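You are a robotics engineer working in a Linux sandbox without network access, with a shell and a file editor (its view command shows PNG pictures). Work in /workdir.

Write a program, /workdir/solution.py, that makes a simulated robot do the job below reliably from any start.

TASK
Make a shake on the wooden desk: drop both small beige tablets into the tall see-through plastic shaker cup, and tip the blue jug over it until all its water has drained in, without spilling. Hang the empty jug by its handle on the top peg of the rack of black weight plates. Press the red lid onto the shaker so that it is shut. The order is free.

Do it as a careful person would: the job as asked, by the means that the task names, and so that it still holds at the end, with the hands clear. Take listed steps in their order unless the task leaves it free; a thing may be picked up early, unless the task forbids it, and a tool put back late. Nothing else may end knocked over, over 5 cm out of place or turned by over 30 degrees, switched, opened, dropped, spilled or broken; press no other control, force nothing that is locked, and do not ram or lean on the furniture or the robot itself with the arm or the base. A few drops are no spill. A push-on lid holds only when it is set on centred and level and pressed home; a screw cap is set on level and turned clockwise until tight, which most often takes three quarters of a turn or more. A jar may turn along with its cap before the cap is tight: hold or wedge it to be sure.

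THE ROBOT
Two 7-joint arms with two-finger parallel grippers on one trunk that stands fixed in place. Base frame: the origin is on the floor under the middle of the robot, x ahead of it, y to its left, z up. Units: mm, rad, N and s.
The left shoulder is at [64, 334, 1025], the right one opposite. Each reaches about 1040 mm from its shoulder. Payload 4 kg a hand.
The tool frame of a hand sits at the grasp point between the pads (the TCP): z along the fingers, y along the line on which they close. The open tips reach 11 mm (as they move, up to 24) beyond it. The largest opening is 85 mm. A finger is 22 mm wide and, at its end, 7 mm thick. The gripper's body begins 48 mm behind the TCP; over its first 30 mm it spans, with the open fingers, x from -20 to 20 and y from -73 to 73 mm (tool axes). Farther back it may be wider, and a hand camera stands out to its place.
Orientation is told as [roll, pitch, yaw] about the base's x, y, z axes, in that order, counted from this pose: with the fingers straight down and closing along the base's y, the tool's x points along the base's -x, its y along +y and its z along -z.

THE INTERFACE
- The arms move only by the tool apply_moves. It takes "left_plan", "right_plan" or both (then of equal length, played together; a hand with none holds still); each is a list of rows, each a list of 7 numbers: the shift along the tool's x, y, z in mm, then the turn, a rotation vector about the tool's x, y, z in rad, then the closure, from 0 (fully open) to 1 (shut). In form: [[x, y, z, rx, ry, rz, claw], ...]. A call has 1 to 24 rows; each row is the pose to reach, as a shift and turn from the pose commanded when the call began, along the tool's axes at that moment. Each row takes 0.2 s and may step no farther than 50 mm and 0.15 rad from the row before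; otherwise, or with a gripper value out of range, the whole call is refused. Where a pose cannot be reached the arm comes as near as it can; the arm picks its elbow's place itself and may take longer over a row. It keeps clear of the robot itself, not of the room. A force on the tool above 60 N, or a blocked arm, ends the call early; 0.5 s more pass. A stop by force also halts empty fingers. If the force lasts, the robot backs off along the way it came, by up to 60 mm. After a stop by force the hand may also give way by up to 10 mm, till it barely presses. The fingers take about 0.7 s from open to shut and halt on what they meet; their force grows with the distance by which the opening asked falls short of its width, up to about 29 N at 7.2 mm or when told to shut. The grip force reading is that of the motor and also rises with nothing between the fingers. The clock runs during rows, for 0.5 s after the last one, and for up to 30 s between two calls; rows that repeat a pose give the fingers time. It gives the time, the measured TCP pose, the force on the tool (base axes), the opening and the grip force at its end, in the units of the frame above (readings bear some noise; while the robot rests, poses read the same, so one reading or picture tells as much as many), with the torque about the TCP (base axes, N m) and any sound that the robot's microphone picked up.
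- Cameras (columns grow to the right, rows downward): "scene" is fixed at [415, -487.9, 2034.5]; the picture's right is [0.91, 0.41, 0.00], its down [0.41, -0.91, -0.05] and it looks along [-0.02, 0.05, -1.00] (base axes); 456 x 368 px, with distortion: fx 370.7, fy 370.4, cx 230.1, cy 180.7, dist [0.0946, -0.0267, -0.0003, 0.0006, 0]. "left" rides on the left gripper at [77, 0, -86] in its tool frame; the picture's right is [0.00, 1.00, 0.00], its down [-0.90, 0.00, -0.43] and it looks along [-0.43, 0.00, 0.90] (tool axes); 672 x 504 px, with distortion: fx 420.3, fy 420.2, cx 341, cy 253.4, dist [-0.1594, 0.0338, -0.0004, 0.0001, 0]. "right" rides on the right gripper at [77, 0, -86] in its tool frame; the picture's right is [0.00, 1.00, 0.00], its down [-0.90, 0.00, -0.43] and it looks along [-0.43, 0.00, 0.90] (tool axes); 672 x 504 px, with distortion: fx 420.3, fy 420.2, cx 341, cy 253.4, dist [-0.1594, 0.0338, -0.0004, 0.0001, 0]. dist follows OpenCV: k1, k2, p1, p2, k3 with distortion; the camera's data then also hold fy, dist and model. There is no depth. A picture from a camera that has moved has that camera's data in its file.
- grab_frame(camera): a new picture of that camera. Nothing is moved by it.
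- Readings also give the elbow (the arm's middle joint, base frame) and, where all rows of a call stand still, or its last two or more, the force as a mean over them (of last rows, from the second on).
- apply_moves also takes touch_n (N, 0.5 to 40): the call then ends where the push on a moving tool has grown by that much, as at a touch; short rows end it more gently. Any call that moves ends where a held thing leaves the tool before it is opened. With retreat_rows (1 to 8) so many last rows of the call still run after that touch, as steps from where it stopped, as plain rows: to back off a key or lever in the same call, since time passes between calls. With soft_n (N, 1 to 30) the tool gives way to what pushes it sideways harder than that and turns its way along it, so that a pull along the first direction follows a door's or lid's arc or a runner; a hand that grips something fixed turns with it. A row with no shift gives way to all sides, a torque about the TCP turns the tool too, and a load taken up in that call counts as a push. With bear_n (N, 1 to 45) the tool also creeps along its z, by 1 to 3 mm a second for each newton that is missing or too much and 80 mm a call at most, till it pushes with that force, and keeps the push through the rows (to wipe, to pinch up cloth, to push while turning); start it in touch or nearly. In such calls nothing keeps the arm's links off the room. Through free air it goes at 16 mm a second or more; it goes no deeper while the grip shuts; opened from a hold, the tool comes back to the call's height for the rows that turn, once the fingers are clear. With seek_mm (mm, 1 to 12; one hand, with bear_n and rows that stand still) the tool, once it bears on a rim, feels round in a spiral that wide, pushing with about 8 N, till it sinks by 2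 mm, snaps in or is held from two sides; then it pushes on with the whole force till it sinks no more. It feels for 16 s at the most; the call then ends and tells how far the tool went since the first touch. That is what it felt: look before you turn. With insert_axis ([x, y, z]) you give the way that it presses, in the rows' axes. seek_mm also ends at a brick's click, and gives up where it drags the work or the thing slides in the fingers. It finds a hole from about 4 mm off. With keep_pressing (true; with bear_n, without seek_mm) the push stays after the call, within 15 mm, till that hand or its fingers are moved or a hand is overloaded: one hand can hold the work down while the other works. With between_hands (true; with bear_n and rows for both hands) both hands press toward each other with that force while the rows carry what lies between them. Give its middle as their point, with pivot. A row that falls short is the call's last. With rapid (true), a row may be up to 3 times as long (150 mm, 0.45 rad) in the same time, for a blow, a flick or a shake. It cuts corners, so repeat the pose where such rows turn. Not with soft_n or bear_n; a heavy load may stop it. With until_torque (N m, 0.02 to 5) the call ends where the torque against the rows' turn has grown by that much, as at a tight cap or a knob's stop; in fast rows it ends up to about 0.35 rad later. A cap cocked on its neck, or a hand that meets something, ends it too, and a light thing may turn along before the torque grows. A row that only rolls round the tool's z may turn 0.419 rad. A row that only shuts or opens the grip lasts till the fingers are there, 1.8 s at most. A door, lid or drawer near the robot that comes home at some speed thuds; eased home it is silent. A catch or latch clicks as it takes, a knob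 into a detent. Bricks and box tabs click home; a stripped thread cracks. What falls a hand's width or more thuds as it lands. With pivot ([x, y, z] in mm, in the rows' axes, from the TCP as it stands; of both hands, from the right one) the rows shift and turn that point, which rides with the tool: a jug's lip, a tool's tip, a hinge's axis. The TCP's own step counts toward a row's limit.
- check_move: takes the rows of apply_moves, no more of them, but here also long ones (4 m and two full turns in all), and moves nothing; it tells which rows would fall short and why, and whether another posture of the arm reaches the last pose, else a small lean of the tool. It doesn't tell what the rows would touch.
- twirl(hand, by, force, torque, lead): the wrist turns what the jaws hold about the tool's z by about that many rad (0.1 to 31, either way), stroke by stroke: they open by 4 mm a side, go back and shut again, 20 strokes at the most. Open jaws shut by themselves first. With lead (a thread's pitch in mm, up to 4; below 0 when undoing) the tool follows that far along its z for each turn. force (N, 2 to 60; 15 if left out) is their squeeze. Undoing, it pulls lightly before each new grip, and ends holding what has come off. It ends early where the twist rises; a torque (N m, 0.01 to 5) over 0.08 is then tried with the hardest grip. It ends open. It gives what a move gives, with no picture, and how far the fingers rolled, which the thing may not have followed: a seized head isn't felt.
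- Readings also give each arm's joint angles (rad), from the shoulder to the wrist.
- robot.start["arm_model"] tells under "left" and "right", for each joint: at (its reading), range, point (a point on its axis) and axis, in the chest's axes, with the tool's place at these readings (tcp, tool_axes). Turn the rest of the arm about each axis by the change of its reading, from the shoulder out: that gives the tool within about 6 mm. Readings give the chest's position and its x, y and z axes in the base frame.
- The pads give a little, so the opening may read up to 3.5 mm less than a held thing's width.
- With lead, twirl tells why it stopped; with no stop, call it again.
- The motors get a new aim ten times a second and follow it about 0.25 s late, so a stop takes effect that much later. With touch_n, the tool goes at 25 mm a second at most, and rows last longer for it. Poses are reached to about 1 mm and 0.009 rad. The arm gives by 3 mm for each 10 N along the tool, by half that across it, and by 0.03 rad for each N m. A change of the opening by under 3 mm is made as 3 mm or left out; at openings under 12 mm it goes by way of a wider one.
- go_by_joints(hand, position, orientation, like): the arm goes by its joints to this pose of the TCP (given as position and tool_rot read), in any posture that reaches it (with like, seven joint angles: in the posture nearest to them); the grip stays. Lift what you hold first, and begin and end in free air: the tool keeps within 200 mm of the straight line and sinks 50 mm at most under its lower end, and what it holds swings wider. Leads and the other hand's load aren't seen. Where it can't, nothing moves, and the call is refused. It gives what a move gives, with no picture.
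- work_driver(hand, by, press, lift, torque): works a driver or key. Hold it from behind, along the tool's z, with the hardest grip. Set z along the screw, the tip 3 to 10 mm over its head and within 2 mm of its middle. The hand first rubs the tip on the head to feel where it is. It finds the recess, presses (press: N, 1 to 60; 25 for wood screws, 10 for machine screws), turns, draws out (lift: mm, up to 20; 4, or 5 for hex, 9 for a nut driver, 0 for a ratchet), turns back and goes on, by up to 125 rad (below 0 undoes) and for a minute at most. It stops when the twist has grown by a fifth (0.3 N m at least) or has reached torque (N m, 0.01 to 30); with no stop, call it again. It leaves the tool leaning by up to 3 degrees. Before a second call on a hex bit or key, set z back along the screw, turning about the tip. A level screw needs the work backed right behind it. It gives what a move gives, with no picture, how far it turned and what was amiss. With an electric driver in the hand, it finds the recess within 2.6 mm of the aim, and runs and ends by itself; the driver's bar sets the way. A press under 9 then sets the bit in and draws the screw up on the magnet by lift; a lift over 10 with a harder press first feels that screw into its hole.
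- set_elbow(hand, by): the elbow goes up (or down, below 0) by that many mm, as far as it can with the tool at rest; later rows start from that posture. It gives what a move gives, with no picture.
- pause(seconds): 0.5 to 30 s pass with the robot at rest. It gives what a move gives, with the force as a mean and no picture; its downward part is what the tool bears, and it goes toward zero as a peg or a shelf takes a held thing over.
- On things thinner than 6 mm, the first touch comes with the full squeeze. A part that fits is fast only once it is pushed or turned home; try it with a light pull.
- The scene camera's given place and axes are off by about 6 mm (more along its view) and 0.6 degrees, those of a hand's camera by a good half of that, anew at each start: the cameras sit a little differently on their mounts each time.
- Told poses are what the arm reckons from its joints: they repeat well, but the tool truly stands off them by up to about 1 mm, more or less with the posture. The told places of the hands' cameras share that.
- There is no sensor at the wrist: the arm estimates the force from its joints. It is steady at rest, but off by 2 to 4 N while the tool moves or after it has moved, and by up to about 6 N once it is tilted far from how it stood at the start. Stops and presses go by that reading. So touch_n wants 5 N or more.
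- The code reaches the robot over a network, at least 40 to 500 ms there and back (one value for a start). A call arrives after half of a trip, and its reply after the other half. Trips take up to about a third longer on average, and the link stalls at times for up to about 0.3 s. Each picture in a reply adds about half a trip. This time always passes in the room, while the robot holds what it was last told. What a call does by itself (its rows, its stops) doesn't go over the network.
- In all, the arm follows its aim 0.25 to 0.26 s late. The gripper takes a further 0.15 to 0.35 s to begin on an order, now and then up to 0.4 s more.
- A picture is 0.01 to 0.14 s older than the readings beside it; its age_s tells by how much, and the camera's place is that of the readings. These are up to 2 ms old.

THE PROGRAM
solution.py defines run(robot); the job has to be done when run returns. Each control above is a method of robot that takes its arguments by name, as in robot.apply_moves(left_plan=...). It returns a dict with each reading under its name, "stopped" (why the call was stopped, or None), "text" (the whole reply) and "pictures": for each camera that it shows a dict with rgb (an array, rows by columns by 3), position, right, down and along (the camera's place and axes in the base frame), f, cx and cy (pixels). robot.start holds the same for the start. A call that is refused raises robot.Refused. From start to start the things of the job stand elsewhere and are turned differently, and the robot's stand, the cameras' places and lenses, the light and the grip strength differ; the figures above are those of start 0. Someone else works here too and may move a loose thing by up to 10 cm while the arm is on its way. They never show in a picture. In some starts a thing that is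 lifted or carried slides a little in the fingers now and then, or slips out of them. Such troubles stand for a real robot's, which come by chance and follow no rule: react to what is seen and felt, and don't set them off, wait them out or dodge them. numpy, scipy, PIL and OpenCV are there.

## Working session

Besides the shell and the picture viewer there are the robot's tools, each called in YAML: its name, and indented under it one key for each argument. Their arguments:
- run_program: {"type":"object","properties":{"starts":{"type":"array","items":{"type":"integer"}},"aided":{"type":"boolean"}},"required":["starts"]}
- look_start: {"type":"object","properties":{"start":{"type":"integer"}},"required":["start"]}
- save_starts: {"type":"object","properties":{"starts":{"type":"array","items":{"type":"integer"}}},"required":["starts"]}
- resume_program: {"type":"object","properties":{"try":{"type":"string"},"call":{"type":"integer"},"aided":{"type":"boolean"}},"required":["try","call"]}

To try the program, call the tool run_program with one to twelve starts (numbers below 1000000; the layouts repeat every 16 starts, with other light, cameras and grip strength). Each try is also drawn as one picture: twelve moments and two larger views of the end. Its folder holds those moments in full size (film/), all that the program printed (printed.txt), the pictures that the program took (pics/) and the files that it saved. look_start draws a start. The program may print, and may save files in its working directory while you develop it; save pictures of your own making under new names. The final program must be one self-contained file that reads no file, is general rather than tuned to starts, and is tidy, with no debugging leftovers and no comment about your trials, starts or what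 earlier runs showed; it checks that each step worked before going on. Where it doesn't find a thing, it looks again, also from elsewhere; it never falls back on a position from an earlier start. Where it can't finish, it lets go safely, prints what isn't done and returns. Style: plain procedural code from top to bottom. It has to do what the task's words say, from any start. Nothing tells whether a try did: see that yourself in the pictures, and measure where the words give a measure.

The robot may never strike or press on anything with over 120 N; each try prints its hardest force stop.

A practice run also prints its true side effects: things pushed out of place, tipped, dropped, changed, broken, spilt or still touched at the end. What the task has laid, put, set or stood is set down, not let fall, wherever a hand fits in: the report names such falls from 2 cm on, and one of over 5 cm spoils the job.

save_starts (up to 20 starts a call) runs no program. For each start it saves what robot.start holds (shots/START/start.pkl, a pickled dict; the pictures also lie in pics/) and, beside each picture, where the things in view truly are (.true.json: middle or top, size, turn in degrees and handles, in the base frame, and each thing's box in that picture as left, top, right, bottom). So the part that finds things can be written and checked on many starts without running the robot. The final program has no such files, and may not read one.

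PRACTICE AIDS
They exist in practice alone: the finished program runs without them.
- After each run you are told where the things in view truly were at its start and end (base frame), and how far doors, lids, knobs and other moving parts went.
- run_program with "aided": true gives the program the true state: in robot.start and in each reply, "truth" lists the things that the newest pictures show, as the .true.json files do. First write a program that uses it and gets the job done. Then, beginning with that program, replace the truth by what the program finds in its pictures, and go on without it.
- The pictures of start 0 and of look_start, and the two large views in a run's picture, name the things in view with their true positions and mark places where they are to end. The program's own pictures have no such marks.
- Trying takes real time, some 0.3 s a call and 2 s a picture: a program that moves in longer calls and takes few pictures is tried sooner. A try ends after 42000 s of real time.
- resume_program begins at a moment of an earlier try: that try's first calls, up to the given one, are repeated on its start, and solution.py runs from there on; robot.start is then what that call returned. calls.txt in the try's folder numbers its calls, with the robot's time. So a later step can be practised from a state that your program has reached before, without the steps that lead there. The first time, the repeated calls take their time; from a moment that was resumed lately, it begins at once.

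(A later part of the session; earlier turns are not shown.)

```bash
cd /workdir; cat dev/src/h_ways.py dev/hooks.py
```

```text
# ---------------------------------------------------------------- the ways of each step

BACK_OFF = shift(0, 0, -85)
# For each kind of thing: its width in the fingers, their opening on the way to it, and the opening to ask
# for a grip. The tablets are soft and bear only a light one.
WIDTHS = {"jug": (66, 85, 0), "lid": (31, 52, 0), "tablet": (30, 50, 27.3)}
# The jug's tilt, its lip's distance from the shaker's axis, and the lip's height over the rim.
POUR_STAGES = np.array([(0, 65, 112), (12, 32, 96), (25, 15, 75), (38, 12, 62), (49, 12, 45), (60, 12, 30),
                        (75, 12, 20), (95, 10, 15), (110, 8, 14), (122, 6, 14)])
DRAINING_TILT = 108
WIDEST_SWING = 240 * DEG
HANG_TILT = 64 * DEG


def jug_grips(sides, leans):
    """Grips from above, and their costs. The fingertips reach down the jug's shoulder, near to its centre
    of weight, so that it does not swing. The wrist leans toward a side, counted from the handle; where
    handle or spout then come near a finger's links, the grip is a little higher."""
    side, lean = grid(np.array(sides) * DEG, np.array(leans) * DEG)
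    askew = np.abs(np.sin(side) * np.sin(lean))
    usable = (askew < 0.44) & ((lean < 50 * DEG) | (np.cos(side) < 0))
    grips = shift(0, 0, 71 + 30 * np.maximum(askew - 0.2, 0)) @ leaning(side, lean)
    return grips[usable], (1.2 * np.sin(side) ** 2 + 3 * askew ** 2 + 0.5 * lean ** 2)[usable]


ASKEW = np.array([-40, -30, -15, 0, 15, 30, 40])
POUR_GRIPS = jug_grips(ASKEW, [15, 30, 45])
HANG_GRIPS = jug_grips(180 + ASKEW, [-15, 0, 15, 30, 45, 60])
CARRY_GRIPS = jug_grips(np.concatenate([ASKEW, 180 + ASKEW]), [0, 15, 30, 45, 60])


def low_grips(floor, leans):
    """Grips from all sides on something round, with the fingertips just over a floor, and their leans.
    With a lean below zero the camera is underneath."""
    side, lean = grid(np.arange(0, 360, 10) * DEG, np.array(leans) * DEG)
    slant = np.abs(lean)
    height = floor + 11 * (np.cos(slant) + np.sin(slant)) - 1.4 * np.sin(2 * slant)
    return shift(0, 0, height) @ leaning(side, lean) @ shift(0, 0, -12), lean


def pick_way(name, poses, grips, back=BACK_OFF):
    """From the pose where the camera has a last look to the grip."""
    return ([poses @ grips @ back, poses @ grips],
            [leg(85, without=[name]), leg(WIDTHS[kind_of(name)][1], without=[name], touching=["desk"])])


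def laden(name, *touching):
    return leg(WIDTHS[kind_of(name)][0], name, touching=touching)


def level(pose):
    """A pose set upright."""
    return shift(*np.moveaxis(spot(pose), -1, 0)) @ turn("z", heading(pose))


def carry_keys(start, swing, goal, height):
    """The upright jug's poses: up or down to a height over the desk, then to above the goal while it
    turns by a swing."""
    first, last = (level(raised(pose, DESK_HEIGHT + height - spot(pose)[..., 2])) for pose in (start, goal))
    halfway = shift(*np.moveaxis((spot(first) + spot(last)) / 2, -1, 0)) @ turn("z", heading(start) + swing / 2)
    return [first, halfway, last]


def pouring(bearing, tilt):
    """The jug's pose over the shaker, with its handle toward a bearing."""
    out, height = (np.interp(tilt, POUR_STAGES[:, 0], POUR_STAGES[:, k]) for k in (1, 2))
    return (shift(*spot(WORLD["cup"])) @ turn("z", bearing) @ shift(out, 0, CUP_HEIGHT + height)
            @ turn("y", -tilt * DEG) @ shift(*-JUG_LIP))


def pour_way(jug, grips, swing):
    """From the upright jug to the end of pouring."""
    keys = [pouring(heading(jug) + swing, tilt) for tilt in POUR_STAGES[:, 0]]
    keys = carry_keys(jug, swing, keys[0], CUP_HEIGHT + 12) + keys[1:]
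    legs = [laden("jug", "desk", "cup", *TABLETS)] + [laden("jug", "cup")] * (len(keys) - 1)
    return [key @ grips for key in keys], legs


def pour_plans(jugs, widest, wanted=1):
    """Ways to take up the jug from one of these poses and empty it, with a swing between the two."""
    grips, costs = POUR_GRIPS
    g, bearing = grid(range(len(grips)), np.arange(0, 360, 15) * DEG)
    tipping = best_ways([pouring(bearing, tilt) @ grips[g] for tilt in POUR_STAGES[:, 0]],
                        [laden("jug", "cup")] * len(POUR_STAGES), grips[g], costs[g], wanted=200 // len(jugs) + 10)
    tipping = least_costs(tipping, range(len(g)), len(g))
    j, t, extra = grid(range(len(jugs)), np.flatnonzero(np.isfinite(np.minimum(*tipping.values()))), [-1, 0, 1])
    swing = wrap(bearing[t] - heading(jugs[j])) + 2 * np.pi * extra
    j, t, swing = (values[np.abs(swing) <= widest] for values in (j, t, swing))
    (pick, pick_legs), (pour, legs) = pick_way("jug", jugs[j], grips[g[t]]), pour_way(jugs[j], grips[g[t]], swing)
    plans = best_ways(pick + pour, pick_legs + legs, grips[g[t]],
                      {hand: costs[g[t]] + 0.3 * tipping[hand][t] for hand in HANDS}, wanted=wanted)
    return [dict(plan, stand=j[plan["index"]]) for plan in plans]


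def hanging(side, tilt, skew, depth):
    """The jug's pose with its handle's hole on the peg's axis and its mouth to one side."""
    return (WORLD["rack"] @ shift(depth, 0, 0) @ turn("z", side * np.pi / 2 + skew) @ turn("y", -tilt)
            @ shift(*-JUG_HOLE))


def hang_choices():
    side, tilt, skew, depth = grid([-1, 1], HANG_TILT + np.array([-12, 0, 12]) * DEG, np.array([-10, 0, 10]) * DEG, [28, 42])
    return np.stack([side, tilt, skew, depth], 1), np.abs(tilt - HANG_TILT) * 4 + np.abs(skew) * 8 + (depth < 30)


def hang_way(grips, choices):
    """Onto the peg, and the open hand's way back from the hanging jug."""
    side, tilt, skew, depth = choices.T
    hung = hanging(side, tilt, skew, depth) @ grips
    way = [hanging(side, tilt, skew, -45) @ grips, hung, raised(hung, -5), raised(hung, -5) @ BACK_OFF]
    return way, [laden("jug"), laden("jug", "peg"), laden("jug", "peg"), leg(85, without=["jug"])]


def hang_plans(jugs, wanted=1):
    """Ways to take up the jug from one of these poses with a grip by which it can be hung up. The
    camera is then on the handle's side, and sees both the handle and the peg."""
    grips, costs = HANG_GRIPS
    if "hang costs" not in STATE:
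        choices, choice_costs = hang_choices()
        g, c = grid(range(len(grips)), range(len(choices)))
        plans = best_ways(*hang_way(grips[g], choices[c]), grips[g], costs[g] + choice_costs[c], wanted=300)
        STATE["hang costs"] = least_costs(plans, g, len(grips))
    j, g = grid(range(len(jugs)), range(len(grips)))
    way, legs = pick_way("jug", jugs[j], grips[g])
    plans = best_ways(way + [raised(way[1], 60)], legs + [laden("jug", "desk", *TABLETS)], grips[g],
                      {hand: STATE["hang costs"][hand][g] for hand in HANDS}, wanted=wanted)
    return [dict(plan, stand=j[plan["index"]]) for plan in plans]


def free_places(name):
    """Poses on the desk where a thing has room."""
    x, y, angle = grid(np.arange(-600, -120, 40), np.arange(-55, -240, -35), np.arange(0, 360, 20) * DEG)
    poses, balls = WORLD["desk"] @ shift(x, y, 0) @ turn("z", angle), LOAD_BALLS[kind_of(name)]
    return poses[gap(carried(poses, balls[:, :3]), balls[:, 3], solids([name, "desk"])) > 22]


def rated_stands(stands, plans_for):
    """The cost of the jug's next step from each pose on the desk. Where that step is not possible, a pose
    counts as a poor stop on the way to the best one."""
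    plans = plans_for(stands) if len(stands) else []
    best = stands[plans[0]["stand"]] if plans else WORLD["cup"]
    costs = 20 + 3 * np.abs(wrap(heading(stands) - heading(best))) + apart(stands, best) / 100
    for plan in reversed(plans):
        costs[plan["stand"]] = plan["cost"]
    return costs


def standing_way(name, grips, places):
    """Down onto the desk, and the open hand's way back."""
    down = places @ grips
    return ([raised(down, 35), down, down @ BACK_OFF],
            [laden(name), laden(name, "desk"), leg(WIDTHS[kind_of(name)][1], without=[name], touching=["desk"])])


def shift_plans(stands, stand_costs):
    """Ways to take up the jug and carry it, upright, to a better stand."""
    jug, (grips, costs) = WORLD["jug"], CARRY_GRIPS
    picks = least_costs(best_ways(*pick_way("jug", jug, grips), grips, costs, wanted=20), range(len(grips)), len(grips))
    for most in (40, 200, len(stands)):
        g, height, s, extra = grid(np.flatnonzero(np.isfinite(np.minimum(*picks.values()))), [35, CUP_HEIGHT + 25],
                                   np.argsort(stand_costs)[:most], [-1, 0, 1])
        swing = wrap(heading(stands[s]) - heading(jug)) + 2 * np.pi * extra
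        g, height, s, swing = (values[np.abs(swing) <= WIDEST_SWING] for values in (g, height, s, swing))
        (pick, pick_legs), (down, down_legs) = pick_way("jug", jug, grips[g]), standing_way("jug", grips[g], stands[s])
        way = pick + [key @ grips[g] for key in carry_keys(jug, swing, stands[s], height)] + down
        legs = pick_legs + [laden("jug", "desk", "cup", *TABLETS), laden("jug"), laden("jug")] + down_legs
        plans = best_ways(way, legs, grips[g], {hand: 0.5 * picks[hand][g] + stand_costs[s] + height / 100 for hand in HANDS})
        if plans:
            break
    return plans


def sighting(tools):
    """Poses, turned like these, from which the camera sees the shaker's whole rim past a small load."""
    return shift(*np.moveaxis(spot(raised(WORLD["cup"], CUP_HEIGHT)) - spot(tools), -1, 0)) @ tools @ shift(-51, 0, -118)


def drop_way(grip):
    """A tablet's way down to just over the shaker's mouth, in any pose of the hand."""
    side, lean, height = grid(np.arange(0, 360, 15) * DEG, np.arange(0, 61, 15) * DEG, [14, 24, 34])
    middle = carried(inverse(grip), [(0, 0, TABLET_HEIGHT / 2)])[0]
    over = shift(*spot(WORLD["cup"])) @ shift(0, 0, CUP_HEIGHT + height) @ leaning(side, lean) @ shift(*-middle)
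    return [sighting(over), raised(over, 25), over], [leg(50)] * 3, lean ** 2 + height / 20


def tablet_plans(name):
    """Ways to take up a tablet with a hand that also reaches over the shaker. At the end of its reach the
    hand comes from less far back."""
    grips, lean = low_grips(2.5, np.arange(-40, 71, 5))
    way, legs, costs = drop_way(grips[0])
    drops = least_costs(best_ways(way, legs, costs=costs), np.zeros(len(costs), int), 1)
    g, back = grid(range(len(grips)), [85, 45])
    costs = lean[g] ** 2 + (lean[g] < 0) + 4 * (back < 85)
    return best_ways(*pick_way(name, WORLD[name], grips[g], shift(0, 0, -back)), grips[g],
                     {hand: costs + drops[hand] for hand in HANDS})


def closing_way(grips, angle):
    """The lid's way down onto the shaker, and the open hand's way back."""
    seated = raised(WORLD["cup"], CUP_HEIGHT) @ turn("z", angle) @ grips
    way = [sighting(seated), raised(seated, 30), raised(seated, -8), raised(seated, 50)]
    return way, [laden("lid"), laden("lid"), leg(31, without=["lid", "cup"]), leg(52, without=["lid", "cup"])]


def lid_plans():
    leans = [0, 12, 25, 40]
    grips, lean = low_grips(LID_HEIGHT + 1.5, leans)
    group = np.arange(len(grips)) % len(leans)
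    closing = least_costs(best_ways(*closing_way(grips, 0), grips, 8 * lean, wanted=len(grips)), group, len(leans))
    way, legs = pick_way("lid", WORLD["lid"], grips)
    return best_ways(way + [raised(way[1], 80)], legs + [laden("lid", "desk", *TABLETS)], grips,
                     {hand: closing[hand][group] for hand in HANDS})




# ======== development hooks (not part of the program)
import pickle,time,re,traceback
np.set_printoptions(precision=1,suppress=True,linewidth=220)
SNAP={}
class Abort(BaseException): pass
class Spy:
    def __init__(s,r): s.r=r; s.n=0; s.start=r.start; s.Refused=r.Refused; s.last=[]; s.t=0; s.see(r.start)
    def see(s,g):
        if g.get('truth'): s.last=g['truth']
    def __getattr__(s,k):
        def f(**a):
            s.n+=1
            if s.t>800: raise Abort()
            try: g=getattr(s.r,k)(**a)
            except s.Refused as e:
                print(f'#{s.n} {k} REFUSED {e}'); raise
            s.see(g); s.t=g.get('time_s',s.t)
            h=a.get('hand') or ('left' if 'left_plan' in a else 'right' if 'right_plan' in a else None)
            heard=' '.join(l.strip() for l in g['text'].split('\n') if 'heard' in l)
            if k=='apply_moves' or g.get('stopped') or heard:
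                h=h or 'right'; q=np.array(g[h+'_joint angles'])
                print(f"#{s.n} {s.t:.1f} {k[:5]} {h[0]} rows{len(a.get(h+'_plan',[]))} {'touch' if 'touch_n' in a else 'bear' if 'bear_n' in a else ''} desk{carried(inverse(WORLD['desk']),[g[h+'_position']])[0]} op{g[h+'_opening']}/{g[h+'_grip_force']} F{np.array(g[h+'_force'])} slack{joint_slack(h,q):.2f}",(g.get('stopped') or '')[:110],heard)
            return g
        return f
SPY=[None]
def truth_poses():
    W={'tablet':[]}
    for t in SPY[0].last:
        if 'centre' not in t: continue
        if t['name']=='shaker cup': W['cup']=t
        if t['name']=='milk jug': W['jug']=t
        if t['name']=='shaker lid': W['lid']=t
        if t['name']=='whey tablet': W['tablet'].append(t)
    return W
def hook(n,after=None,before=None):
    f=globals()[n]
    def g(*a,**k):
        b=before(*a,**k) if before else None
        r=f(*a,**k)
        if after: after(r,b,*a,**k)
        return r
    globals()[n]=g
def _look(v,b,robot,cam):
    SNAP[SPY[0].n]=dict(cam=cam,world=dict(WORLD),held=dict(STATE['held']),standing=set(STATE['standing']),done=set(STATE['done']),pose=v['pose'],tool=v.get('tool'),covers=v['covers'],offset=dict(STATE['offset']),opening=opening_now(cam),truth=truth_poses(),aim=dict(STATE['aim']),closure=dict(STATE['closure']),mount=STATE['mount'])
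    pickle.dump(SNAP,open('snap.pkl','wb'))
    T=truth_poses(); n=STATE['held'].get(cam,[0])[0]; j=T.get(n) if n in('jug','lid') else None
    print(f'#{SPY[0].n} look {cam}','%.2f'%STATE['offset'][cam][0],spot(STATE['offset'][cam][1]),(n,j['centre'],j['yaw'],j['tilt']) if j else '')
def _refresh(r,old,v):
    T=truth_poses(); o=[]
    for n in sorted(r):
        p=WORLD[n]; e=''
        if n in('cup','lid') and n in T: e=spot(p)[:2]-T[n]['centre'][:2]
        if n=='jug' and n in T: e=np.append(carried(p,[(18.5,0,0)])[0,:2]-T[n]['centre'][:2],wrap(heading(p)-T[n]['yaw']*DEG)/DEG)
        if n in TABLETS and T['tablet']: e=min((spot(p)[:2]-t['centre'][:2] for t in T['tablet']),key=np.linalg.norm)
        m=apart(p,old[n]) if n in old else -1
        o.append(f"{n} {spot(inverse(WORLD['desk'])@p)[:2]} {'err'+str(e) if len(e) else ''} {'MOVED' if m>14 else 'moved'}{m:.1f}")
    print('    seen:',' | '.join(o),'  scores',SC); SC.clear()
SC=[]
def _sure(r,b,found,least): SC.append(round(float(max([s for s,_ in found],default=0)),2))
def _grip(g,old,v):
    d=inverse(g)@old; print('    grip change',spot(d),rotvec_of(d)/DEG,'tilt %.1f'%tilt_of(v['hand']),FS,'water %.2f'%water_seen(v) if STATE['held'][v['hand']][0]=='jug' else ''); FS.clear()
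FS=[]; INP=[0]
def _fit(r,b,view,kind,guess,*a,**k):
    if 'pivot' in k: FS.append(round(float(r[1]),2))
    elif traceback.extract_stack()[-3].name in('in_place','thread','hang','close_shaker','survey','find_rack_closely'): print('      fit',kind,'%.2f'%r[1],spot(inverse(guess)@r[0]),rotvec_of(inverse(guess)@r[0])/DEG)
def desc(g):
    z=-g[:3,2]; return '%d/%d'%(round(np.arctan2(g[0,1],-g[1,1])/DEG+180)%360,round(np.arccos(min(z[2],1))/DEG))
hook('look',_look); hook('refresh',_refresh,lambda v:dict(WORLD)); hook('measure_grip',_grip,lambda v:STATE['held'][v['hand']][1]); hook('fit',_fit); hook('surest',_sure)
hook('begin',None,lambda robot,p:print('  begin',p['hand'],desc(p['grip']),'cost %.1f'%p['cost']))
hook('bring',lambda p,b,*a:print('  brought',a[-1],'cost %.1f'%p['cost'],p['index']))
for _n in ('survey','drop_tablet','pour','hang','close_shaker','recover','set_down','tip','take','withdraw','thread','press_lid'):
    hook(_n,None,lambda *a,_n=_n:print('=====' if _n in('survey','drop_tablet','pour','hang','close_shaker','recover') else '  --',_n,[x for x in a if isinstance(x,str)],'t=%.0f'%SPY[0].t))
_run=run
def run(robot):
    SPY[0]=Spy(robot); SNAP.clear(); t=time.process_time()
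    try: _run(SPY[0])
    except BaseException: print(traceback.format_exc())
    print('END',sorted(STATE['done']),'t=%.0f'%SPY[0].t,'calls',SPY[0].n,'pics',len(SNAP),'cpu %.0f'%(time.process_time()-t))
```

```bash
cd /workdir; grep -v "apply r\|apply l" runs/022_start49/printed.txt | sed -n '/===== hang/,$p' | cut -c1-200 | head -130
```

```text
===== hang [] t=232
  -- take ['jug'] t=232
  begin right 150/15 cost 1.4
#105 look right 0.87 [ 1.2 -2.9 -1.5] 
    seen:    scores [0.37, 0.05, 0.0]
  -- withdraw ['right'] t=245
  begin right 0/180 cost 0.4
#108 look right 0.87 [ 1.2 -2.9 -1.5] 
    seen: cup [-492.7  -55.1]  moved3.1 | lid [-558.6 -221.3]  moved0.1   scores [1.32, 0.1, 0.95]
  begin right 0/180 cost 0.4
#111 look right 0.87 [ 1.2 -2.9 -1.5] 
    seen: jug [-299.9 -107.9]  moved-1.0   scores [0.55, 0.88, 0.0]
  begin right 150/15 cost 1.2
#113 look right 0.87 [ 1.2 -2.9 -1.5] 
    seen: jug [-299.2 -108. ]  moved0.7   scores [0.3, 0.83, 0.0]
#116 look right 0.87 [ 1.2 -2.9 -1.5] 
      fit jug 0.83 [ 0.1 -0.   0.1] [0. 0. 0.]
#118 look right 0.87 [ 1.2 -2.9 -1.5] 
      fit jug 0.67 [ 0.1 -0.1  0.1] [0.  0.  0.1]
#121 look right 0.87 [ 1.2 -2.9 -1.5] 
    grip change [0.3 0.7 4.6] [ 0.4  0.2 -0.3] tilt 0.3 [0.71] water 0.35
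  brought the peg cost 1.8 27
  -- thread ['right'] t=291
#125 look right 0.87 [ 1.2 -2.9 -1.5] 
    grip change [ 0.4 -0.8  4. ] [-1.7 -3.4 -0.1] tilt 60.3 [0.52, 0.68, 0.71, 0.19, 0.19, 0.23, 0.71] water 0.46
hang: the jug has slid in the fingers
===== recover [] t=291
  brought set the jug down cost 7.4 228
  -- set_down ['right'] t=300
#129 look right 0.87 [ 1.2 -2.9 -1.5] 
    grip change [-0.1  0.   0.1] [-0.1  0.1  0. ] tilt 0.1 [0.73] water 0.35
#131 look right 0.87 [ 1.2 -2.9 -1.5] 
    grip change [-0.1 -0.1  0.1] [ 0.1 -0.1  0.1] tilt 0.3 [0.79] water 0.36
#136 look right 0.87 [ 1.2 -2.9 -1.5] 
    seen: jug [-200.3  -54.9]  moved0.4   scores [0.38, 0.85, 0.0]
  -- withdraw ['right'] t=314
===== hang [] t=318
  -- take ['jug'] t=318
  begin right 150/15 cost 1.0
#139 look right 0.87 [ 1.2 -2.9 -1.5] 
    seen: jug [-200.5  -55. ]  moved0.2   scores [0.35, 0.79, 0.0]
#142 look right 0.87 [ 1.2 -2.9 -1.5] 
      fit jug 0.78 [-0.  -0.2 -0.5] [0.  0.  0.1]
#144 look right 0.87 [ 1.2 -2.9 -1.5] 
      fit jug 0.75 [ 0.1  0.  -0.2] [0. 0. 0.]
#147 look right 0.87 [ 1.2 -2.9 -1.5] 
    grip change [-0.1  0.3  3.7] [ 0.2  0.1 -0.8] tilt 0.2 [0.67] water 0.31
  brought the peg cost 0.4 27
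  -- thread ['right'] t=343
#152 look right 0.87 [ 1.2 -2.9 -1.5] 
    grip change [ 1.3 -0.2  9.1] [ -1.2 -13.7   1.4] tilt 52.1 [0.3, 0.35, 0.83] water 0.55
hang: the jug has slid in the fingers
===== recover [] t=343
  brought set the jug down cost 7.7 76
  -- set_down ['right'] t=352
#156 look right 0.87 [ 1.2 -2.9 -1.5] 
    grip change [-0.1  0.1  0. ] [-0.1 -0.4 -0.1] tilt 0.4 [0.79] water 0.51
#158 look right 0.87 [ 1.2 -2.9 -1.5] 
    grip change [ 0. -0. -0.] [ 0. -0.  0.] tilt 0.4 [0.81] water 0.49
#163 look right 0.87 [ 1.2 -2.9 -1.5] 
    seen: jug [-320.   -54.2]  moved0.8   scores [0.4, 0.88, 0.0]
  -- withdraw ['right'] t=367
===== hang [] t=372
  -- take ['jug'] t=372
  begin right 150/15 cost 1.4
#166 look right 0.87 [ 1.2 -2.9 -1.5] 
    seen: jug [-319.6  -54.3]  moved0.4   scores [0.75, 0.81, 0.0]
#169 look right 0.87 [ 1.2 -2.9 -1.5] 
      fit jug 0.80 [-0.2 -0.1 -0.1] [0.  0.  0.1]
#171 look right 0.87 [ 1.2 -2.9 -1.5] 
      fit jug 0.66 [-0.3 -0.  -0.3] [0. 0. 0.]
#174 look right 0.87 [ 1.2 -2.9 -1.5] 
    grip change [-6.1  0.5 19.2] [-1.  -1.1 -1.7] tilt 1.9 [0.34, 0.77] water 0.36
hang: the jug has slid in the fingers
===== recover [] t=389
  brought set the jug down cost 0.5 75
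  -- set_down ['right'] t=393
#177 look right 0.87 [ 1.2 -2.9 -1.5] 
    grip change [-0.2 -0.   0.1] [-0.1  0.3 -0. ] tilt 0.6 [0.8] water 0.29
#179 look right 0.87 [ 1.2 -2.9 -1.5] 
    grip change [-0.2 -0.1  0.1] [-0.1  0.1  0. ] tilt 0.3 [0.81] water 0.30
#184 look right 0.87 [ 1.2 -2.9 -1.5] 
    seen: cup [-492.7  -55.1]  moved0.0 | jug [-320.1  -53.8]  moved1.2   scores [0.97, 0.81, 0.0]
  -- withdraw ['right'] t=408
===== hang [] t=412
  -- take ['jug'] t=412
  begin right 140/15 cost 1.4
#187 look right 0.87 [ 1.2 -2.9 -1.5] 
    seen: jug [-320.2  -53.8]  moved0.1   scores [0.71, 0.82, 0.0]
#190 look right 0.87 [ 1.2 -2.9 -1.5] 
      fit jug 0.80 [-0.2  0.2  0.2] [ 0.  0. -0.]
#192 look right 0.87 [ 1.2 -2.9 -1.5] 
      fit jug 0.66 [-0.3  0.  -0.2] [ 0.  0. -0.]
#195 look right 0.87 [ 1.2 -2.9 -1.5] 
    grip change [ 0.3  0.1 -0.1] [0.  0.5 0.1] tilt 0.4 [0.71] water 0.31
  brought the peg cost 2.4 27
  -- thread ['right'] t=441
#199 look right 0.87 [ 1.2 -2.9 -1.5] 
    grip change [-0.1 -0.5  7.7] [-1.9 -5.8  1.9] tilt 58.7 [0.33, 0.77] water 0.48
hang: the jug has slid in the fingers
===== recover [] t=441
  brought set the jug down cost 7.5 228
  -- set_down ['right'] t=450
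#203 look right 0.87 [ 1.2 -2.9 -1.5] 
    grip change [-0. -0. -0.] [0.  0.  0.1] tilt 0.2 [0.75] water 0.41
#205 look right 0.87 [ 1.2 -2.9 -1.5] 
    grip change [-0.1 -0.   0.1] [ 0.1 -0.1 -0. ] tilt 0.3 [0.65] water 0.39
#210 look right 0.87 [ 1.2 -2.9 -1.5] 
    seen: jug [-200.8  -54.3]  moved1.1   scores [0.4, 0.84, 0.0]
  -- withdraw ['right'] t=464
===== hang [] t=468
  -- take ['jug'] t=468
  begin right 150/15 cost 2.6
#213 look right 0.87 [ 1.2 -2.9 -1.5] 
    seen: jug [-200.8  -54.4]  moved0.1   scores [0.31, 0.81, 0.0]
#216 look right 0.87 [ 1.2 -2.9 -1.5] 
      fit jug 0.77 [-0.2  0.2 -0.2] [0.  0.  0.1]
#218 look right 0.87 [ 1.2 -2.9 -1.5] 
      fit jug 0.69 [-0.2  0.2 -0.3] [0. 0. 0.]
#221 look right 0.87 [ 1.2 -2.9 -1.5] 
    grip change [0.3 0.  0.7] [-0.2 -0.2 -0.2] tilt 0.3 [0.73] water 0.31
  brought the peg cost 1.6 33
  -- thread ['right'] t=495
#227 look right 0.87 [ 1.2 -2.9 -1.5] 
    grip change [-1.   0.3  2. ] [ 0.3 -0.3  0.5] tilt 75.7 [0.59] water 0.40
      fit peg 0.64 [ 1.2 -0.6  0.5] [0. 0. 0.]
#229 look right 0.87 [ 1.2 -2.9 -1.5] 
    grip change [0.  0.1 0.7] [ 0.2 -0.4 -0.1] tilt 76.0 [0.58] water 0.41
      fit peg 0.76 [-2.6  0.2 -0.2] [0. 0. 0.]
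#235 look right 0.87 [ 1.2 -2.9 -1.5] 
```

View /workdir/runs/022_start49/film.png

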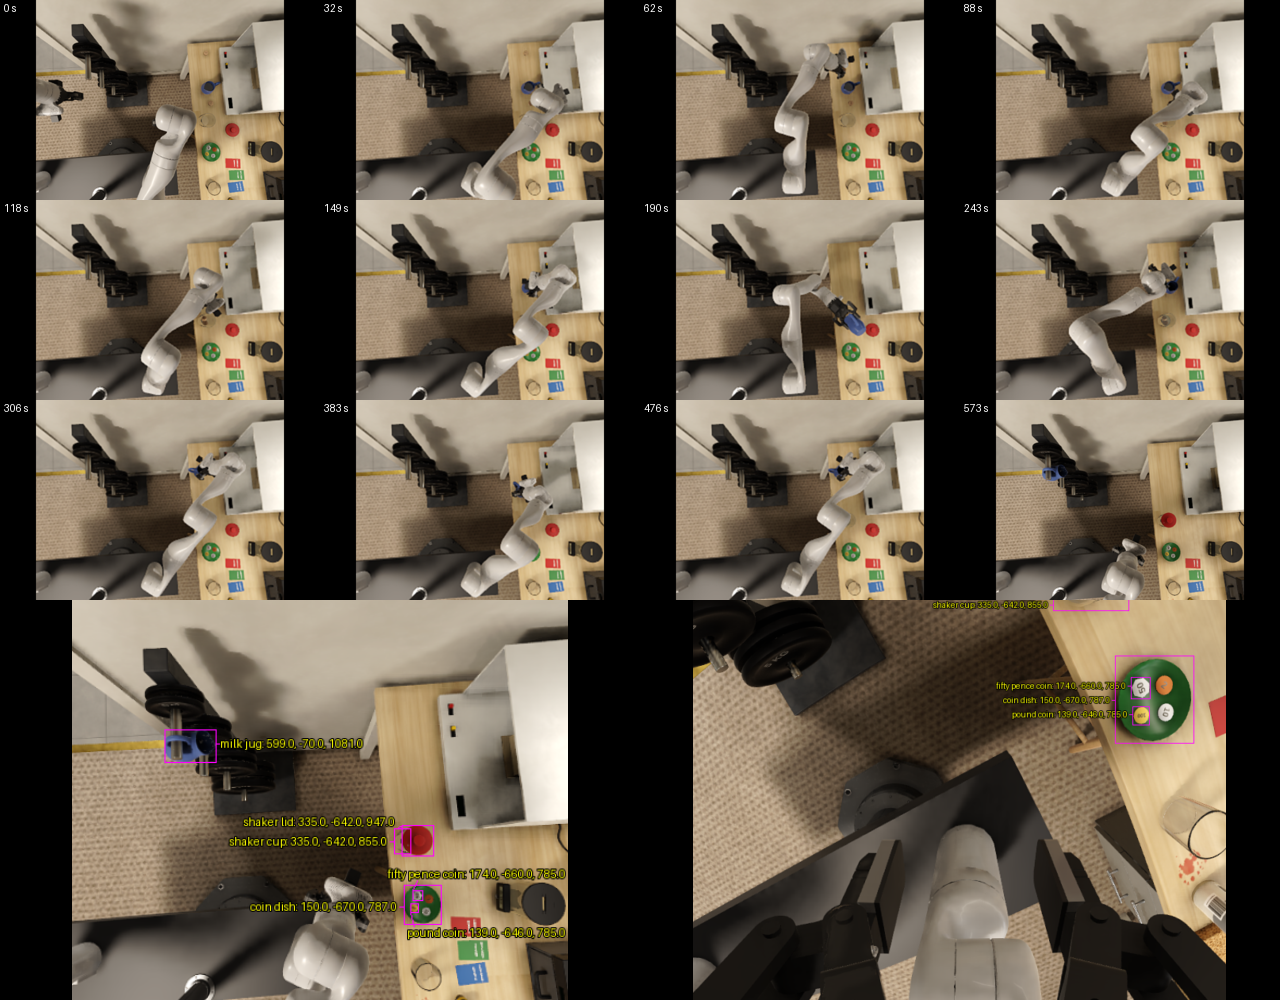

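```bash
cd /workdir; sed -n '/^#8[0-9] /,/^#106 /p' runs/022_start49/printed.txt | cut -c1-210 | tail -60; echo ......; sed -n '/^#235 look/,$p' runs/022_start49/printed.txt | cut -c1-200
```

```text
#80 look right 0.87 [ 1.2 -2.9 -1.5] 
    grip change [ 0.5 -0.1 -0.2] [0.5 0.  0.1] tilt 94.6 [0.64] water 0.30
#81 187.2 apply r rows11  desk[-515.1  -67.   208.9] op67.6/24.0 F[-0.7 -0.8  0.9] slack0.32  
#82 look right 0.87 [ 1.2 -2.9 -1.5] 
    grip change [-0.  0. -0.] [ 0.  -0.1 -0.3] tilt 109.9 [0.75] water 0.38
#83 190.4 apply r rows9  desk[-504.5  -61.3  210.7] op67.6/23.8 F[-2.3 -3.2  1.8] slack0.23  
#85 look right 0.87 [ 1.2 -2.9 -1.5] 
    grip change [ 0.3 -0.  -0.1] [ 0.  -0.1  0.2] tilt 121.9 [0.4, 0.4, 0.28, 0.18, 0.19, 0.05, 0.04, 0.07, 0.03, 0.02, 0.31, 0.16, 0.14, 0.14, 0.09, 0.08, 0.09, 0.1, 0.04, 0.21, 0.16, 0.17, 0.12, 0.11, 0.1, 0.
#86 200.2 apply r rows19  desk[-543.5  -82.7  208.8] op65.9/20.7 F[ 0.6  1.2 -2.4] slack0.74  
#87 204.8 apply r rows19  desk[-584.9 -107.3  242.2] op64.8/23.0 F[ 0.7 -0.8 -2.3] slack0.79  
#88 look right 0.87 [ 1.2 -2.9 -1.5] 
    grip change [1.2 0.3 3.9] [0.8 3.1 0.7] tilt 3.3 [0.7] water 0.23
  brought set the jug down cost 1.5 69
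  -- set_down ['right'] t=217
#92 218.2 apply r rows4  desk[-319.4  -56.7  109.5] op64.8/23.3 F[ 0.6  1.1 -1.5] slack0.57  
#93 look right 0.87 [ 1.2 -2.9 -1.5] 
    grip change [-0.6 -0.   2. ] [ 0.1  0.1 -0.3] tilt 0.1 [0.83] water 0.15
#94 220.6 apply r rows5  desk[-319.6  -56.9   97.3] op64.8/23.5 F[-1.   1.9 -2.4] slack0.57  
#95 look right 0.87 [ 1.2 -2.9 -1.5] 
    grip change [-0.1  0.1  0. ] [ 0.3  0.1 -1.1] tilt 0.2 [0.87] water 0.19
#96 224.0 apply r rows7 touch desk[-319.4  -56.5   83.1] op64.8/23.2 F[-1.6  1.  -0.9] slack0.58  
#97 226.9 apply r rows15 touch desk[-319.7  -56.1   78.1] op64.8/23.6 F[-2.1  1.  -1.8] slack0.58 stopped in row 10 (right hand): the force on the tool changed by as much as was asked; the commanded pose now  
#98 228.6 apply r rows2  desk[-319.6  -56.1   78.1] op85.1/0.1 F[-1.7  0.6 -0.1] slack0.58  
#99 231.8 apply r rows12  desk[-315.3  -72.1  162. ] op85.1/0.1 F[-0.2  1.9  0. ] slack0.54  
#100 look right 0.87 [ 1.2 -2.9 -1.5] 
    seen: jug [-320.1  -54.1]  moved0.9   scores [0.58, 0.93, 0.0]
===== hang [] t=232
  -- take ['jug'] t=232
  begin right 150/15 cost 1.4
#105 look right 0.87 [ 1.2 -2.9 -1.5] 
    seen:    scores [0.37, 0.05, 0.0]
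  -- withdraw ['right'] t=245
#106 249.5 apply r rows13  desk[-332.6  -22.4  296.9] op85.1/0.1 F[-2.1  0.1 -1.1] slack0.71  
......
#235 look right 0.87 [ 1.2 -2.9 -1.5] 
      fit jug 0.67 [2.3 0.4 8.3] [0.  1.9 0.7]
===== close_shaker [] t=512
  -- take ['lid'] t=512
  begin right 240/0 cost 1.9
#240 look right 0.87 [ 1.2 -2.9 -1.5] 
    seen: lid [-558.9 -221.6]  moved0.5   scores [0.36, 0.91]
#241 528.6 apply r rows4  desk[-559.3 -222.4  123.9] op52.1/0.0 F[ 0.2  1.3 -0.6] slack0.56  
#242 532.0 apply r rows10 touch desk[-559.7 -222.1   73.8] op52.1/0.0 F[-0.3  0.9  0.3] slack0.53  
#243 look right 0.87 [ 1.2 -2.9 -1.5] 
      fit lid 0.86 [-0.   0.2  0.8] [0. 0. 0.]
#244 535.1 apply r rows8 touch desk[-559.6 -222.    38.5] op52.1/0.1 F[0.3 0.7 0.4] slack0.50  
#245 look right 0.87 [ 1.2 -2.9 -1.5] 
      fit lid 0.75 [-0.   0.2  0.8] [0.  0.  0.2]
#246 538.1 apply r rows2  desk[-559.5 -221.8   38.9] op31.5/23.6 F[-0.2 -0.2  1.8] slack0.50  
#247 540.7 apply r rows9  desk[-559.3 -222.1  118.8] op31.5/24.0 F[ 0.3 -0.2  0. ] slack0.56  
  -- press_lid ['right'] t=541
#248 look right 0.87 [ 1.2 -2.9 -1.5] 
    grip change [ 1.   0.1 -0.2] [ 0.1 -0.4 -0. ] tilt 0.5 [0.86] 
#249 545.4 apply r rows16  desk[-537.8  -80.8  267.4] op31.2/23.8 F[-0.8 -0.2  0.1] slack0.69  
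  brought the shaker cost 0.5 22
#250 look right 0.87 [ 1.2 -2.9 -1.5] 
    seen: cup [-493.7  -54.3]  moved1.3   scores [1.1]
#251 look right 0.87 [ 1.2 -2.9 -1.5] 
    grip change [2.1 0.  8.4] [-0.1 -3.9 -0.1] tilt 3.8 [0.35, 0.68, 0.68, 0.69] 
#252 549.7 apply r rows11  desk[-497.8  -55.7  226.2] op31.2/24.2 F[ 0.1 -1.5  0. ] slack0.81  
#253 look right 0.87 [ 1.2 -2.9 -1.5] 
    grip change [-0.1  0.   2.8] [ 0.   0.  -0.1] tilt 0.1 [0.71] 
#254 552.2 apply r rows6  desk[-496.8  -55.7  209.1] op31.2/23.9 F[-0.3  0.   1.8] slack0.82  
#255 555.6 apply r rows22 touch desk[-496.3  -56.6  203. ] op31.2/24.1 F[ 0.  -0.5  0.2] slack0.81 stopped in row 13 (right hand): the force on the tool changed by as much as was asked; the commanded 
#256 558.8 apply r rows12 bear desk[-496.5  -57.3  188.7] op31.2/24.0 F[-4.7  7.2 44.7] slack0.78  heard: snap
#257 561.6 apply r rows10 bear desk[-497.3  -56.1  189.4] op31.2/23.4 F[-1.   2.   1.5] slack0.78  
#258 563.2 apply r rows2  desk[-497.3  -56.2  189.4] op52.4/0.2 F[-0.2  0.8  1. ] slack0.79  
#259 566.0 apply r rows10  desk[-497.2  -56.4  259.2] op52.4/0.0 F[ 0.   0.  -1.9] slack0.71  
#260 look right 0.87 [ 1.2 -2.9 -1.5] 
      fit lid 0.90 [-0.5  0.8  1.8] [ 0.  0. -0.]
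END ['hang', 'lid', 'pour', 'tablet 1', 'tablet 2'] t=572 calls 261 pics 81 cpu 48
```

```bash
cd /workdir; for s in 48 51 52 56 57; do echo "=== $s"; grep "=====\|END\|: \(the\|it\|cannot\|no\|some\)\|REFUSED\|MOVED" runs/022_start$s/printed.txt | cut -c1-170 | head -30; done; cat dev/pics.py
```

```text
=== 48
===== survey [] t=0
===== drop_tablet ['tablet 1'] t=32
===== drop_tablet ['tablet 2'] t=66
===== pour [] t=106
pour: the jug has slid in the fingers
===== recover [] t=142
#74 161.9 apply r rows15 touch desk[-241.4  -90.2   78.4] op65.6/20.8 F[ 0.7  1.  -2.6] slack1.15 stopped in row 12 (right hand): the force on the tool changed by as much
===== pour [] t=170
#123 259.5 apply r rows15 touch desk[-359.4  -53.4   77.4] op65.6/22.9 F[ 2.2  0.5 -2. ] slack0.88 stopped in row 11 (right hand): the force on the tool changed by as muc
===== hang [] t=264
#148 306.4 apply r rows14 touch desk[-229.   494.9  293.6] op67.5/25.2 F[-1.9 -1.2  1.2] slack0.69 stopped in row 12 (right hand): the force on the tool changed by as muc
===== close_shaker [] t=311
#171 348.5 apply r rows22 touch desk[-512.   -49.9  190.7] op31.7/24.9 F[0.4 1.  1.5] slack0.88 stopped in row 13 (right hand): the force on the tool changed by as much a
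END ['hang', 'lid', 'pour', 'tablet 1', 'tablet 2'] t=366 calls 177 pics 56 cpu 38
=== 51
===== survey [] t=0
===== drop_tablet ['tablet 1'] t=40
===== drop_tablet ['tablet 2'] t=77
===== pour [] t=110
#90 go_by_joints REFUSED it found no way there; nothing moved
#91 go_by_joints REFUSED it found no way there; nothing moved
#101 212.1 apply r rows15 touch desk[-400.   -53.    72.5] op68.8/24.3 F[ 0.1 -0.7 -1.3] slack0.54 stopped in row 9 (right hand): the force on the tool changed by as much
===== hang [] t=217
#127 263.0 apply r rows14 touch desk[-230.9  494.8  293.7] op67.6/25.1 F[-1.2 -1.3  5.5] slack0.58 stopped in row 12 (right hand): the force on the tool changed by as muc
===== close_shaker [] t=268
#150 306.7 apply r rows22 touch desk[-561.1  -59.6  190.9] op31.6/25.2 F[0.7 0.  2.1] slack0.58 stopped in row 11 (right hand): the force on the tool changed by as much a
END ['hang', 'lid', 'pour', 'tablet 1', 'tablet 2'] t=325 calls 156 pics 48 cpu 32
=== 52
===== survey [] t=0
===== drop_tablet ['tablet 1'] t=25
===== drop_tablet ['tablet 2'] t=113
===== pour [] t=153
#117 254.9 apply r rows15 touch desk[-359.8  -54.2   78.3] op65.9/40.7 F[-2.  -1.2 -3.1] slack0.66 stopped in row 9 (right hand): the force on the tool changed by as much
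===== hang [] t=260
#140 300.3 apply r rows23 touch desk[-229.3  496.7  293.6] op67.6/41.4 F[-2.3 -1.7  0. ] slack0.51 stopped in row 9 (right hand): the force on the tool changed by as much
===== close_shaker [] t=305
#163 337.9 apply r rows21 touch desk[-525.6  -54.3  191.3] op31.5/42.0 F[-1.  -2.6  1.2] slack0.74 stopped in row 13 (right hand): the force on the tool changed by as muc
END ['hang', 'lid', 'pour', 'tablet 1', 'tablet 2'] t=356 calls 170 pics 53 cpu 37
=== 56
===== survey [] t=0
    seen: cup [-485.2 -112.9]  moved-1.0 | jug [-310.   -37.1]  moved2.9 | tablet 1 [-70.  -16.4]  moved5.3 | tablet 2 [-391.2 -112.3]  MOVED16.9   scores [1.46, 0.82, 0.
===== drop_tablet ['tablet 1'] t=39
===== drop_tablet ['tablet 2'] t=78
===== pour [] t=111
#92 197.3 apply r rows15 touch desk[-280.3  -55.5   71.6] op67.9/40.8 F[-1.5  0.1 -1.7] slack0.72 stopped in row 10 (right hand): the force on the tool changed by as much
===== hang [] t=202
#117 250.8 apply r rows14 touch desk[-232.   495.   293.5] op67.6/41.5 F[-0.8 -1.5 -0.7] slack0.79 stopped in row 12 (right hand): the force on the tool changed by as muc
===== close_shaker [] t=256
#139 294.1 apply r rows22 touch desk[-487.6 -110.9  191.1] op31.3/41.6 F[-1.   1.2  2.3] slack0.49 stopped in row 12 (right hand): the force on the tool changed by as muc
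END ['hang', 'lid', 'pour', 'tablet 1', 'tablet 2'] t=313 calls 146 pics 48 cpu 28
=== 57
===== survey [] t=0
===== drop_tablet ['tablet 1'] t=26
===== drop_tablet ['tablet 2'] t=66
===== pour [] t=99
#87 go_by_joints REFUSED it found no way there; nothing moved
#99 207.5 apply r rows15 touch desk[-320.9  -54.4   72.5] op68.0/37.5 F[ 0.2 -1.4 -2.3] slack0.76 stopped in row 12 (right hand): the force on the tool changed by as much
===== hang [] t=213
#123 257.0 apply r rows23 touch desk[-231.   494.9  292.9] op67.2/37.5 F[ 0.1 -0.6  3.4] slack0.28 stopped in row 9 (right hand): the force on the tool changed by as much
===== close_shaker [] t=262
#146 302.2 apply r rows21 touch desk[-454.2 -104.2  191.4] op31.9/38.4 F[-1.7  0.4  1. ] slack0.39 stopped in row 13 (right hand): the force on the tool changed by as muc
END ['hang', 'lid', 'pour', 'tablet 1', 'tablet 2'] t=327 calls 156 pics 47 cpu 29
"""python3 dev/pics.py run cols scale calls..."""
import sys,glob,pickle,cv2,numpy as np
run=sys.argv[1]; S=pickle.load(open(f'/workdir/runs/{run}/snap.pkl','rb'))
fs=sorted([f for f in glob.glob(f'/workdir/runs/{run}/pics/*.png') if not f.split('/')[-1].startswith('000')],key=lambda f:int(f.split('/')[-1].split('_')[0]))
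F=dict(zip(sorted(S),fs[len(fs)-len(S):])); cols=int(sys.argv[2]); k=float(sys.argv[3]); ims=[]
for n in map(int,sys.argv[4:]):
    i=cv2.imread(F[n]); c=np.zeros((504,672,3),np.uint8); c[:i.shape[0],:i.shape[1]]=i
    cv2.putText(c,f'#{n}',(5,25),0,0.9,(0,255,255),2); ims.append(cv2.resize(c,None,fx=k,fy=k,interpolation=cv2.INTER_AREA))
while len(ims)%cols: ims.append(ims[0]*0)
cv2.imwrite('/tmp/a.png',np.vstack([np.hstack(ims[i:i+cols]) for i in range(0,len(ims),cols)]))
```

```bash
cd /workdir; grep -n "look" runs/022_start48/printed.txt | sed -n '18,52p' | cut -c1-40 | tr '\n' ';'; grep -A1 "look" runs/022_start48/printed.txt | grep -B1 "tilt" | grep -v "^--" | paste - - | awk '{print $1, $(NF-1), $NF}' | tr '\n' ';'
```

```text
80:#63 look right 0.87 [-2.8 -2.   3.8] ;83:#64 look right 0.87 [-2.8 -2.   3.8] ;96:#70 look right 0.87 [-2.8 -2.   3.8] ;99:#72 look right 0.87 [-2.8 -2.   3.8] ;105:#77 look right 0.88 [-2.8 -2.   3.8];112:#80 look right 0.89 [-2.8 -2.   3.8];116:#83 look right 0.89 [-2.8 -2.   3.8];119:#85 look right 0.89 [-2.8 -2.   3.8];123:#88 look right 0.89 [-2.8 -2.   3.8];127:#91 look right 0.89 [-2.8 -2.   3.8];130:#92 look right 0.89 [-2.8 -2.   3.8];134:#94 look right 0.89 [-2.8 -2.   3.8];138:#96 look right 0.89 [-2.8 -2.   3.8];142:#98 look right 0.89 [-2.8 -2.   3.8];145:#100 look right 0.89 [-2.8 -2.   3.8;148:#102 look right 0.89 [-2.8 -2.   3.8;151:#104 look right 0.89 [-2.8 -2.   3.8;154:#106 look right 0.89 [-2.8 -2.   3.8;157:#108 look right 0.89 [-2.8 -2.   3.8;160:#111 look right 0.89 [-2.8 -2.   3.8;164:#114 look right 0.89 [-2.8 -2.   3.8;169:#119 look right 0.89 [-2.8 -2.   3.8;172:#121 look right 0.89 [-2.8 -2.   3.8;178:#126 look right 0.89 [-2.8 -2.   3.8;183:#130 look right 0.89 [-2.8 -2.   3.8;187:#133 look right 0.89 [-2.8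 -2.   3.8;190:#135 look right 0.89 [-2.8 -2.   3.8;194:#138 look right 0.89 [-2.8 -2.   3.8;199:#143 look right 0.89 [-2.8 -2.   3.8;203:#145 look right 0.89 [-2.8 -2.   3.8;211:#151 look right 0.89 [-2.8 -2.   3.8;216:#156 look right 0.89 [-2.8 -2.   3.8;220:#159 look right 0.89 [-2.8 -2.   3.8;223:#161 look right 0.89 [-2.8 -2.   3.8;228:#164 look right 0.89 [-2.8 -2.   3.8;#60 water 0.58;#64 water 0.54;#70 water 0.54;#72 water 0.62;#88 water 0.60;#92 water 0.58;#94 water 0.55;#96 water 0.52;#98 water 0.46;#100 water 0.41;#102 water 0.42;#104 water 0.42;#106 water 0.46;#108 water 0.61;#111 water 0.66;#114 water 0.42;#119 water 0.36;#121 water 0.36;#138 water 0.38;#143 water 0.48;#145 water 0.49;#164 0.4 [0.89];#167 0.2 [0.82];#169 0.6 [0.85];
```

```bash
cd /workdir; python3 dev/pics.py 022_start48 4 0.5 88 96 100 102 104 108 111 114 119 145 151 164
```

```text
(no output)
```

View /tmp/a.png

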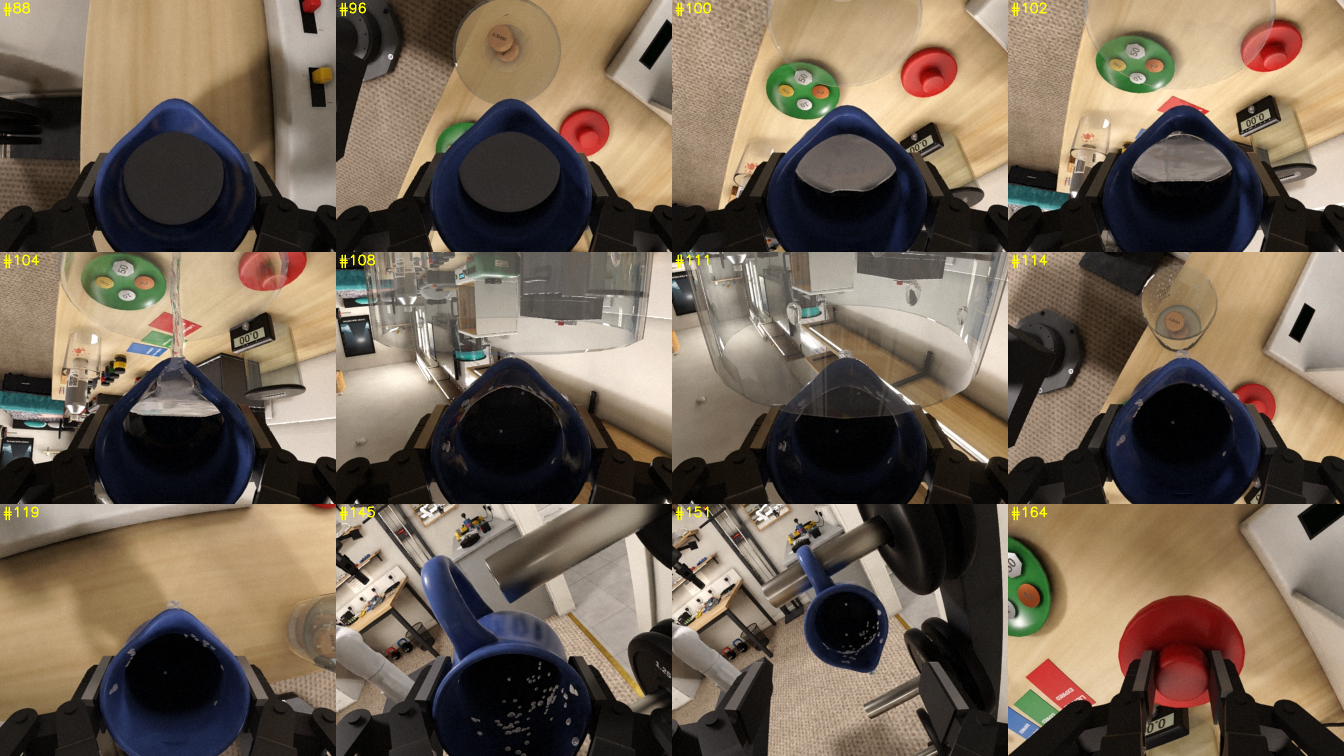

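```bash
cd /workdir; cat dev/off.py | head -60
```

```text
import pickle,json,sys,time,glob
for f in sorted(glob.glob('/workdir/dev/src/*.py')): exec(compile(open(f).read(),f,'exec'))
np.set_printoptions(precision=2,suppress=True,linewidth=180)
def world_from(things):
    W={}
    peg=[x for x in things if 'peg' in x['name']][0]
    F=shift(*peg['top'])@turn('z',(peg['yaw']+90)*DEG)
    W['desk']=F@shift(190,-518,-352); W['rack']=F@shift(-75,0,-12.5)
    W['lid']=W['desk']@shift(-557,-221,0);W['tablets']=[]
    for t in things:
        if t['name']=='shaker cup': W['cup']=shift(*t['centre'][:2],780)
        if t['name']=='milk jug': W['jug']=shift(*t['centre'][:2],780)@turn('z',t['yaw']*DEG)@shift(-18.5,0,0)
        if t['name']=='whey tablet': W['tablets'].append(shift(*t['centre'][:2],780))
    return W
def setup(s):
    d=pickle.load(open(f'/workdir/shots/{s}/start.pkl','rb'));learn_arms(d)
    STATE['reading']=d; WORLD.clear(); WORLD.update(world_from(json.load(open(f'/workdir/shots/{s}/pics/000_scene.true.json'))['things']))
    return d
def loadv(f):
    c=json.load(open(f[:-4]+'.json')); c['rgb']=cv2.imread(f)[...,::-1].copy(); return view_of(c)
CAM=np.eye(4); CAM[:3,:3]=np.transpose([[0,1,0],[-0.9,0,-0.43],[-0.43,0,0.9]]); CAM[:3,3]=[77,0,-86]
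def draw(v,items,crop=None,k=1,gain=1):
    im=np.clip(np.nan_to_num(v['rgb'])*gain,0,255)[...,::-1].astype(np.uint8)
    x0,y0,x1,y1=crop or (0,0,im.shape[1],im.shape[0])
    M=np.array([[k,0,-k*x0],[0,k,-k*y0]],float)
    im=cv2.warpAffine(im,M,(int((x1-x0)*k),int((y1-y0)*k)),flags=cv2.INTER_CUBIC)
    for pts,col in items:
        for p in (pixels(v,pts) if len(pts) else []):
            u,w=int(round((p[0]-x0)*k)),int(round((p[1]-y0)*k))
            if 0<=u<im.shape[1] and 0<=w<im.shape[0]: im[w:w+2,u:u+2]=col
    return im
def tile(ims,cols,out='/tmp/a.png'):
    H=max(i.shape[0] for i in ims);W=max(i.shape[1] for i in ims)
    ims=[np.pad(i,((0,H-i.shape[0]),(0,W-i.shape[1]),(0,0))) for i in ims]
    while len(ims)%cols: ims.append(ims[0]*0)
    cv2.imwrite(out,np.vstack([np.hstack(ims[i:i+cols]) for i in range(0,len(ims),cols)]))
def placed(pose,pieces): return [carried(pose,p) for p in pieces]
MOUNT={}
for _h in HANDS:
    _d=setup(0); MOUNT[_h]=inverse(tool_now(_h))@view_of(_d['pictures'][_h])['pose']
def runviews(run,h,opens=None,cal=None):
    V={}
    for f in sorted(glob.glob(f'/workdir/runs/{run}/pics/*_{h}.png')):
        v=loadv(f); v['told']=v['pose']; v['tool']=v['pose']@inverse(MOUNT[h]); V[int(f.split('/')[-1].split('_')[0])]=v
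    off,share=camera_offset([V[k] for k in (cal or V)]); print('offset',off,share)
    for k,v in V.items():
        v['pose']=v['tool']@shift(*off)@inverse(v['tool'])@v['told']
        o=(opens or {}).get(k,85); v['covers']=placed(v['tool'],pad_pieces(o)+link_pieces(o))
    return V
def pic(f):
    c=json.load(open(f[:-4]+'.json')); c['rgb']=cv2.imread(f)[...,::-1].copy(); return c
def allviews(run,things=None):
    """all pictures of a run, calibrated, in order; WORLD from truth"""
    s=int(run.split('start')[1]); d=setup(s%16); V={}
    STATE.update(offset={h:(0.35,np.eye(4)) for h in HANDS},brightest={h:0. for h in HANDS},mount=MOUNT,held={})
    for h in HANDS:
        STATE['reading']={h+'_opening':85}
        for f in sorted(glob.glob(f'/workdir/runs/{run}/pics/*_{h}.png')): V[int(f.split('/')[-1].split('_')[0]),h]=taken(h,pic(f))
    return dict(sorted((k,corrected(v)) for k,v in V.items()))
SURVEY=[f'007_start{s}' for s in (16,18,20,21,22,25,27,28)]
```

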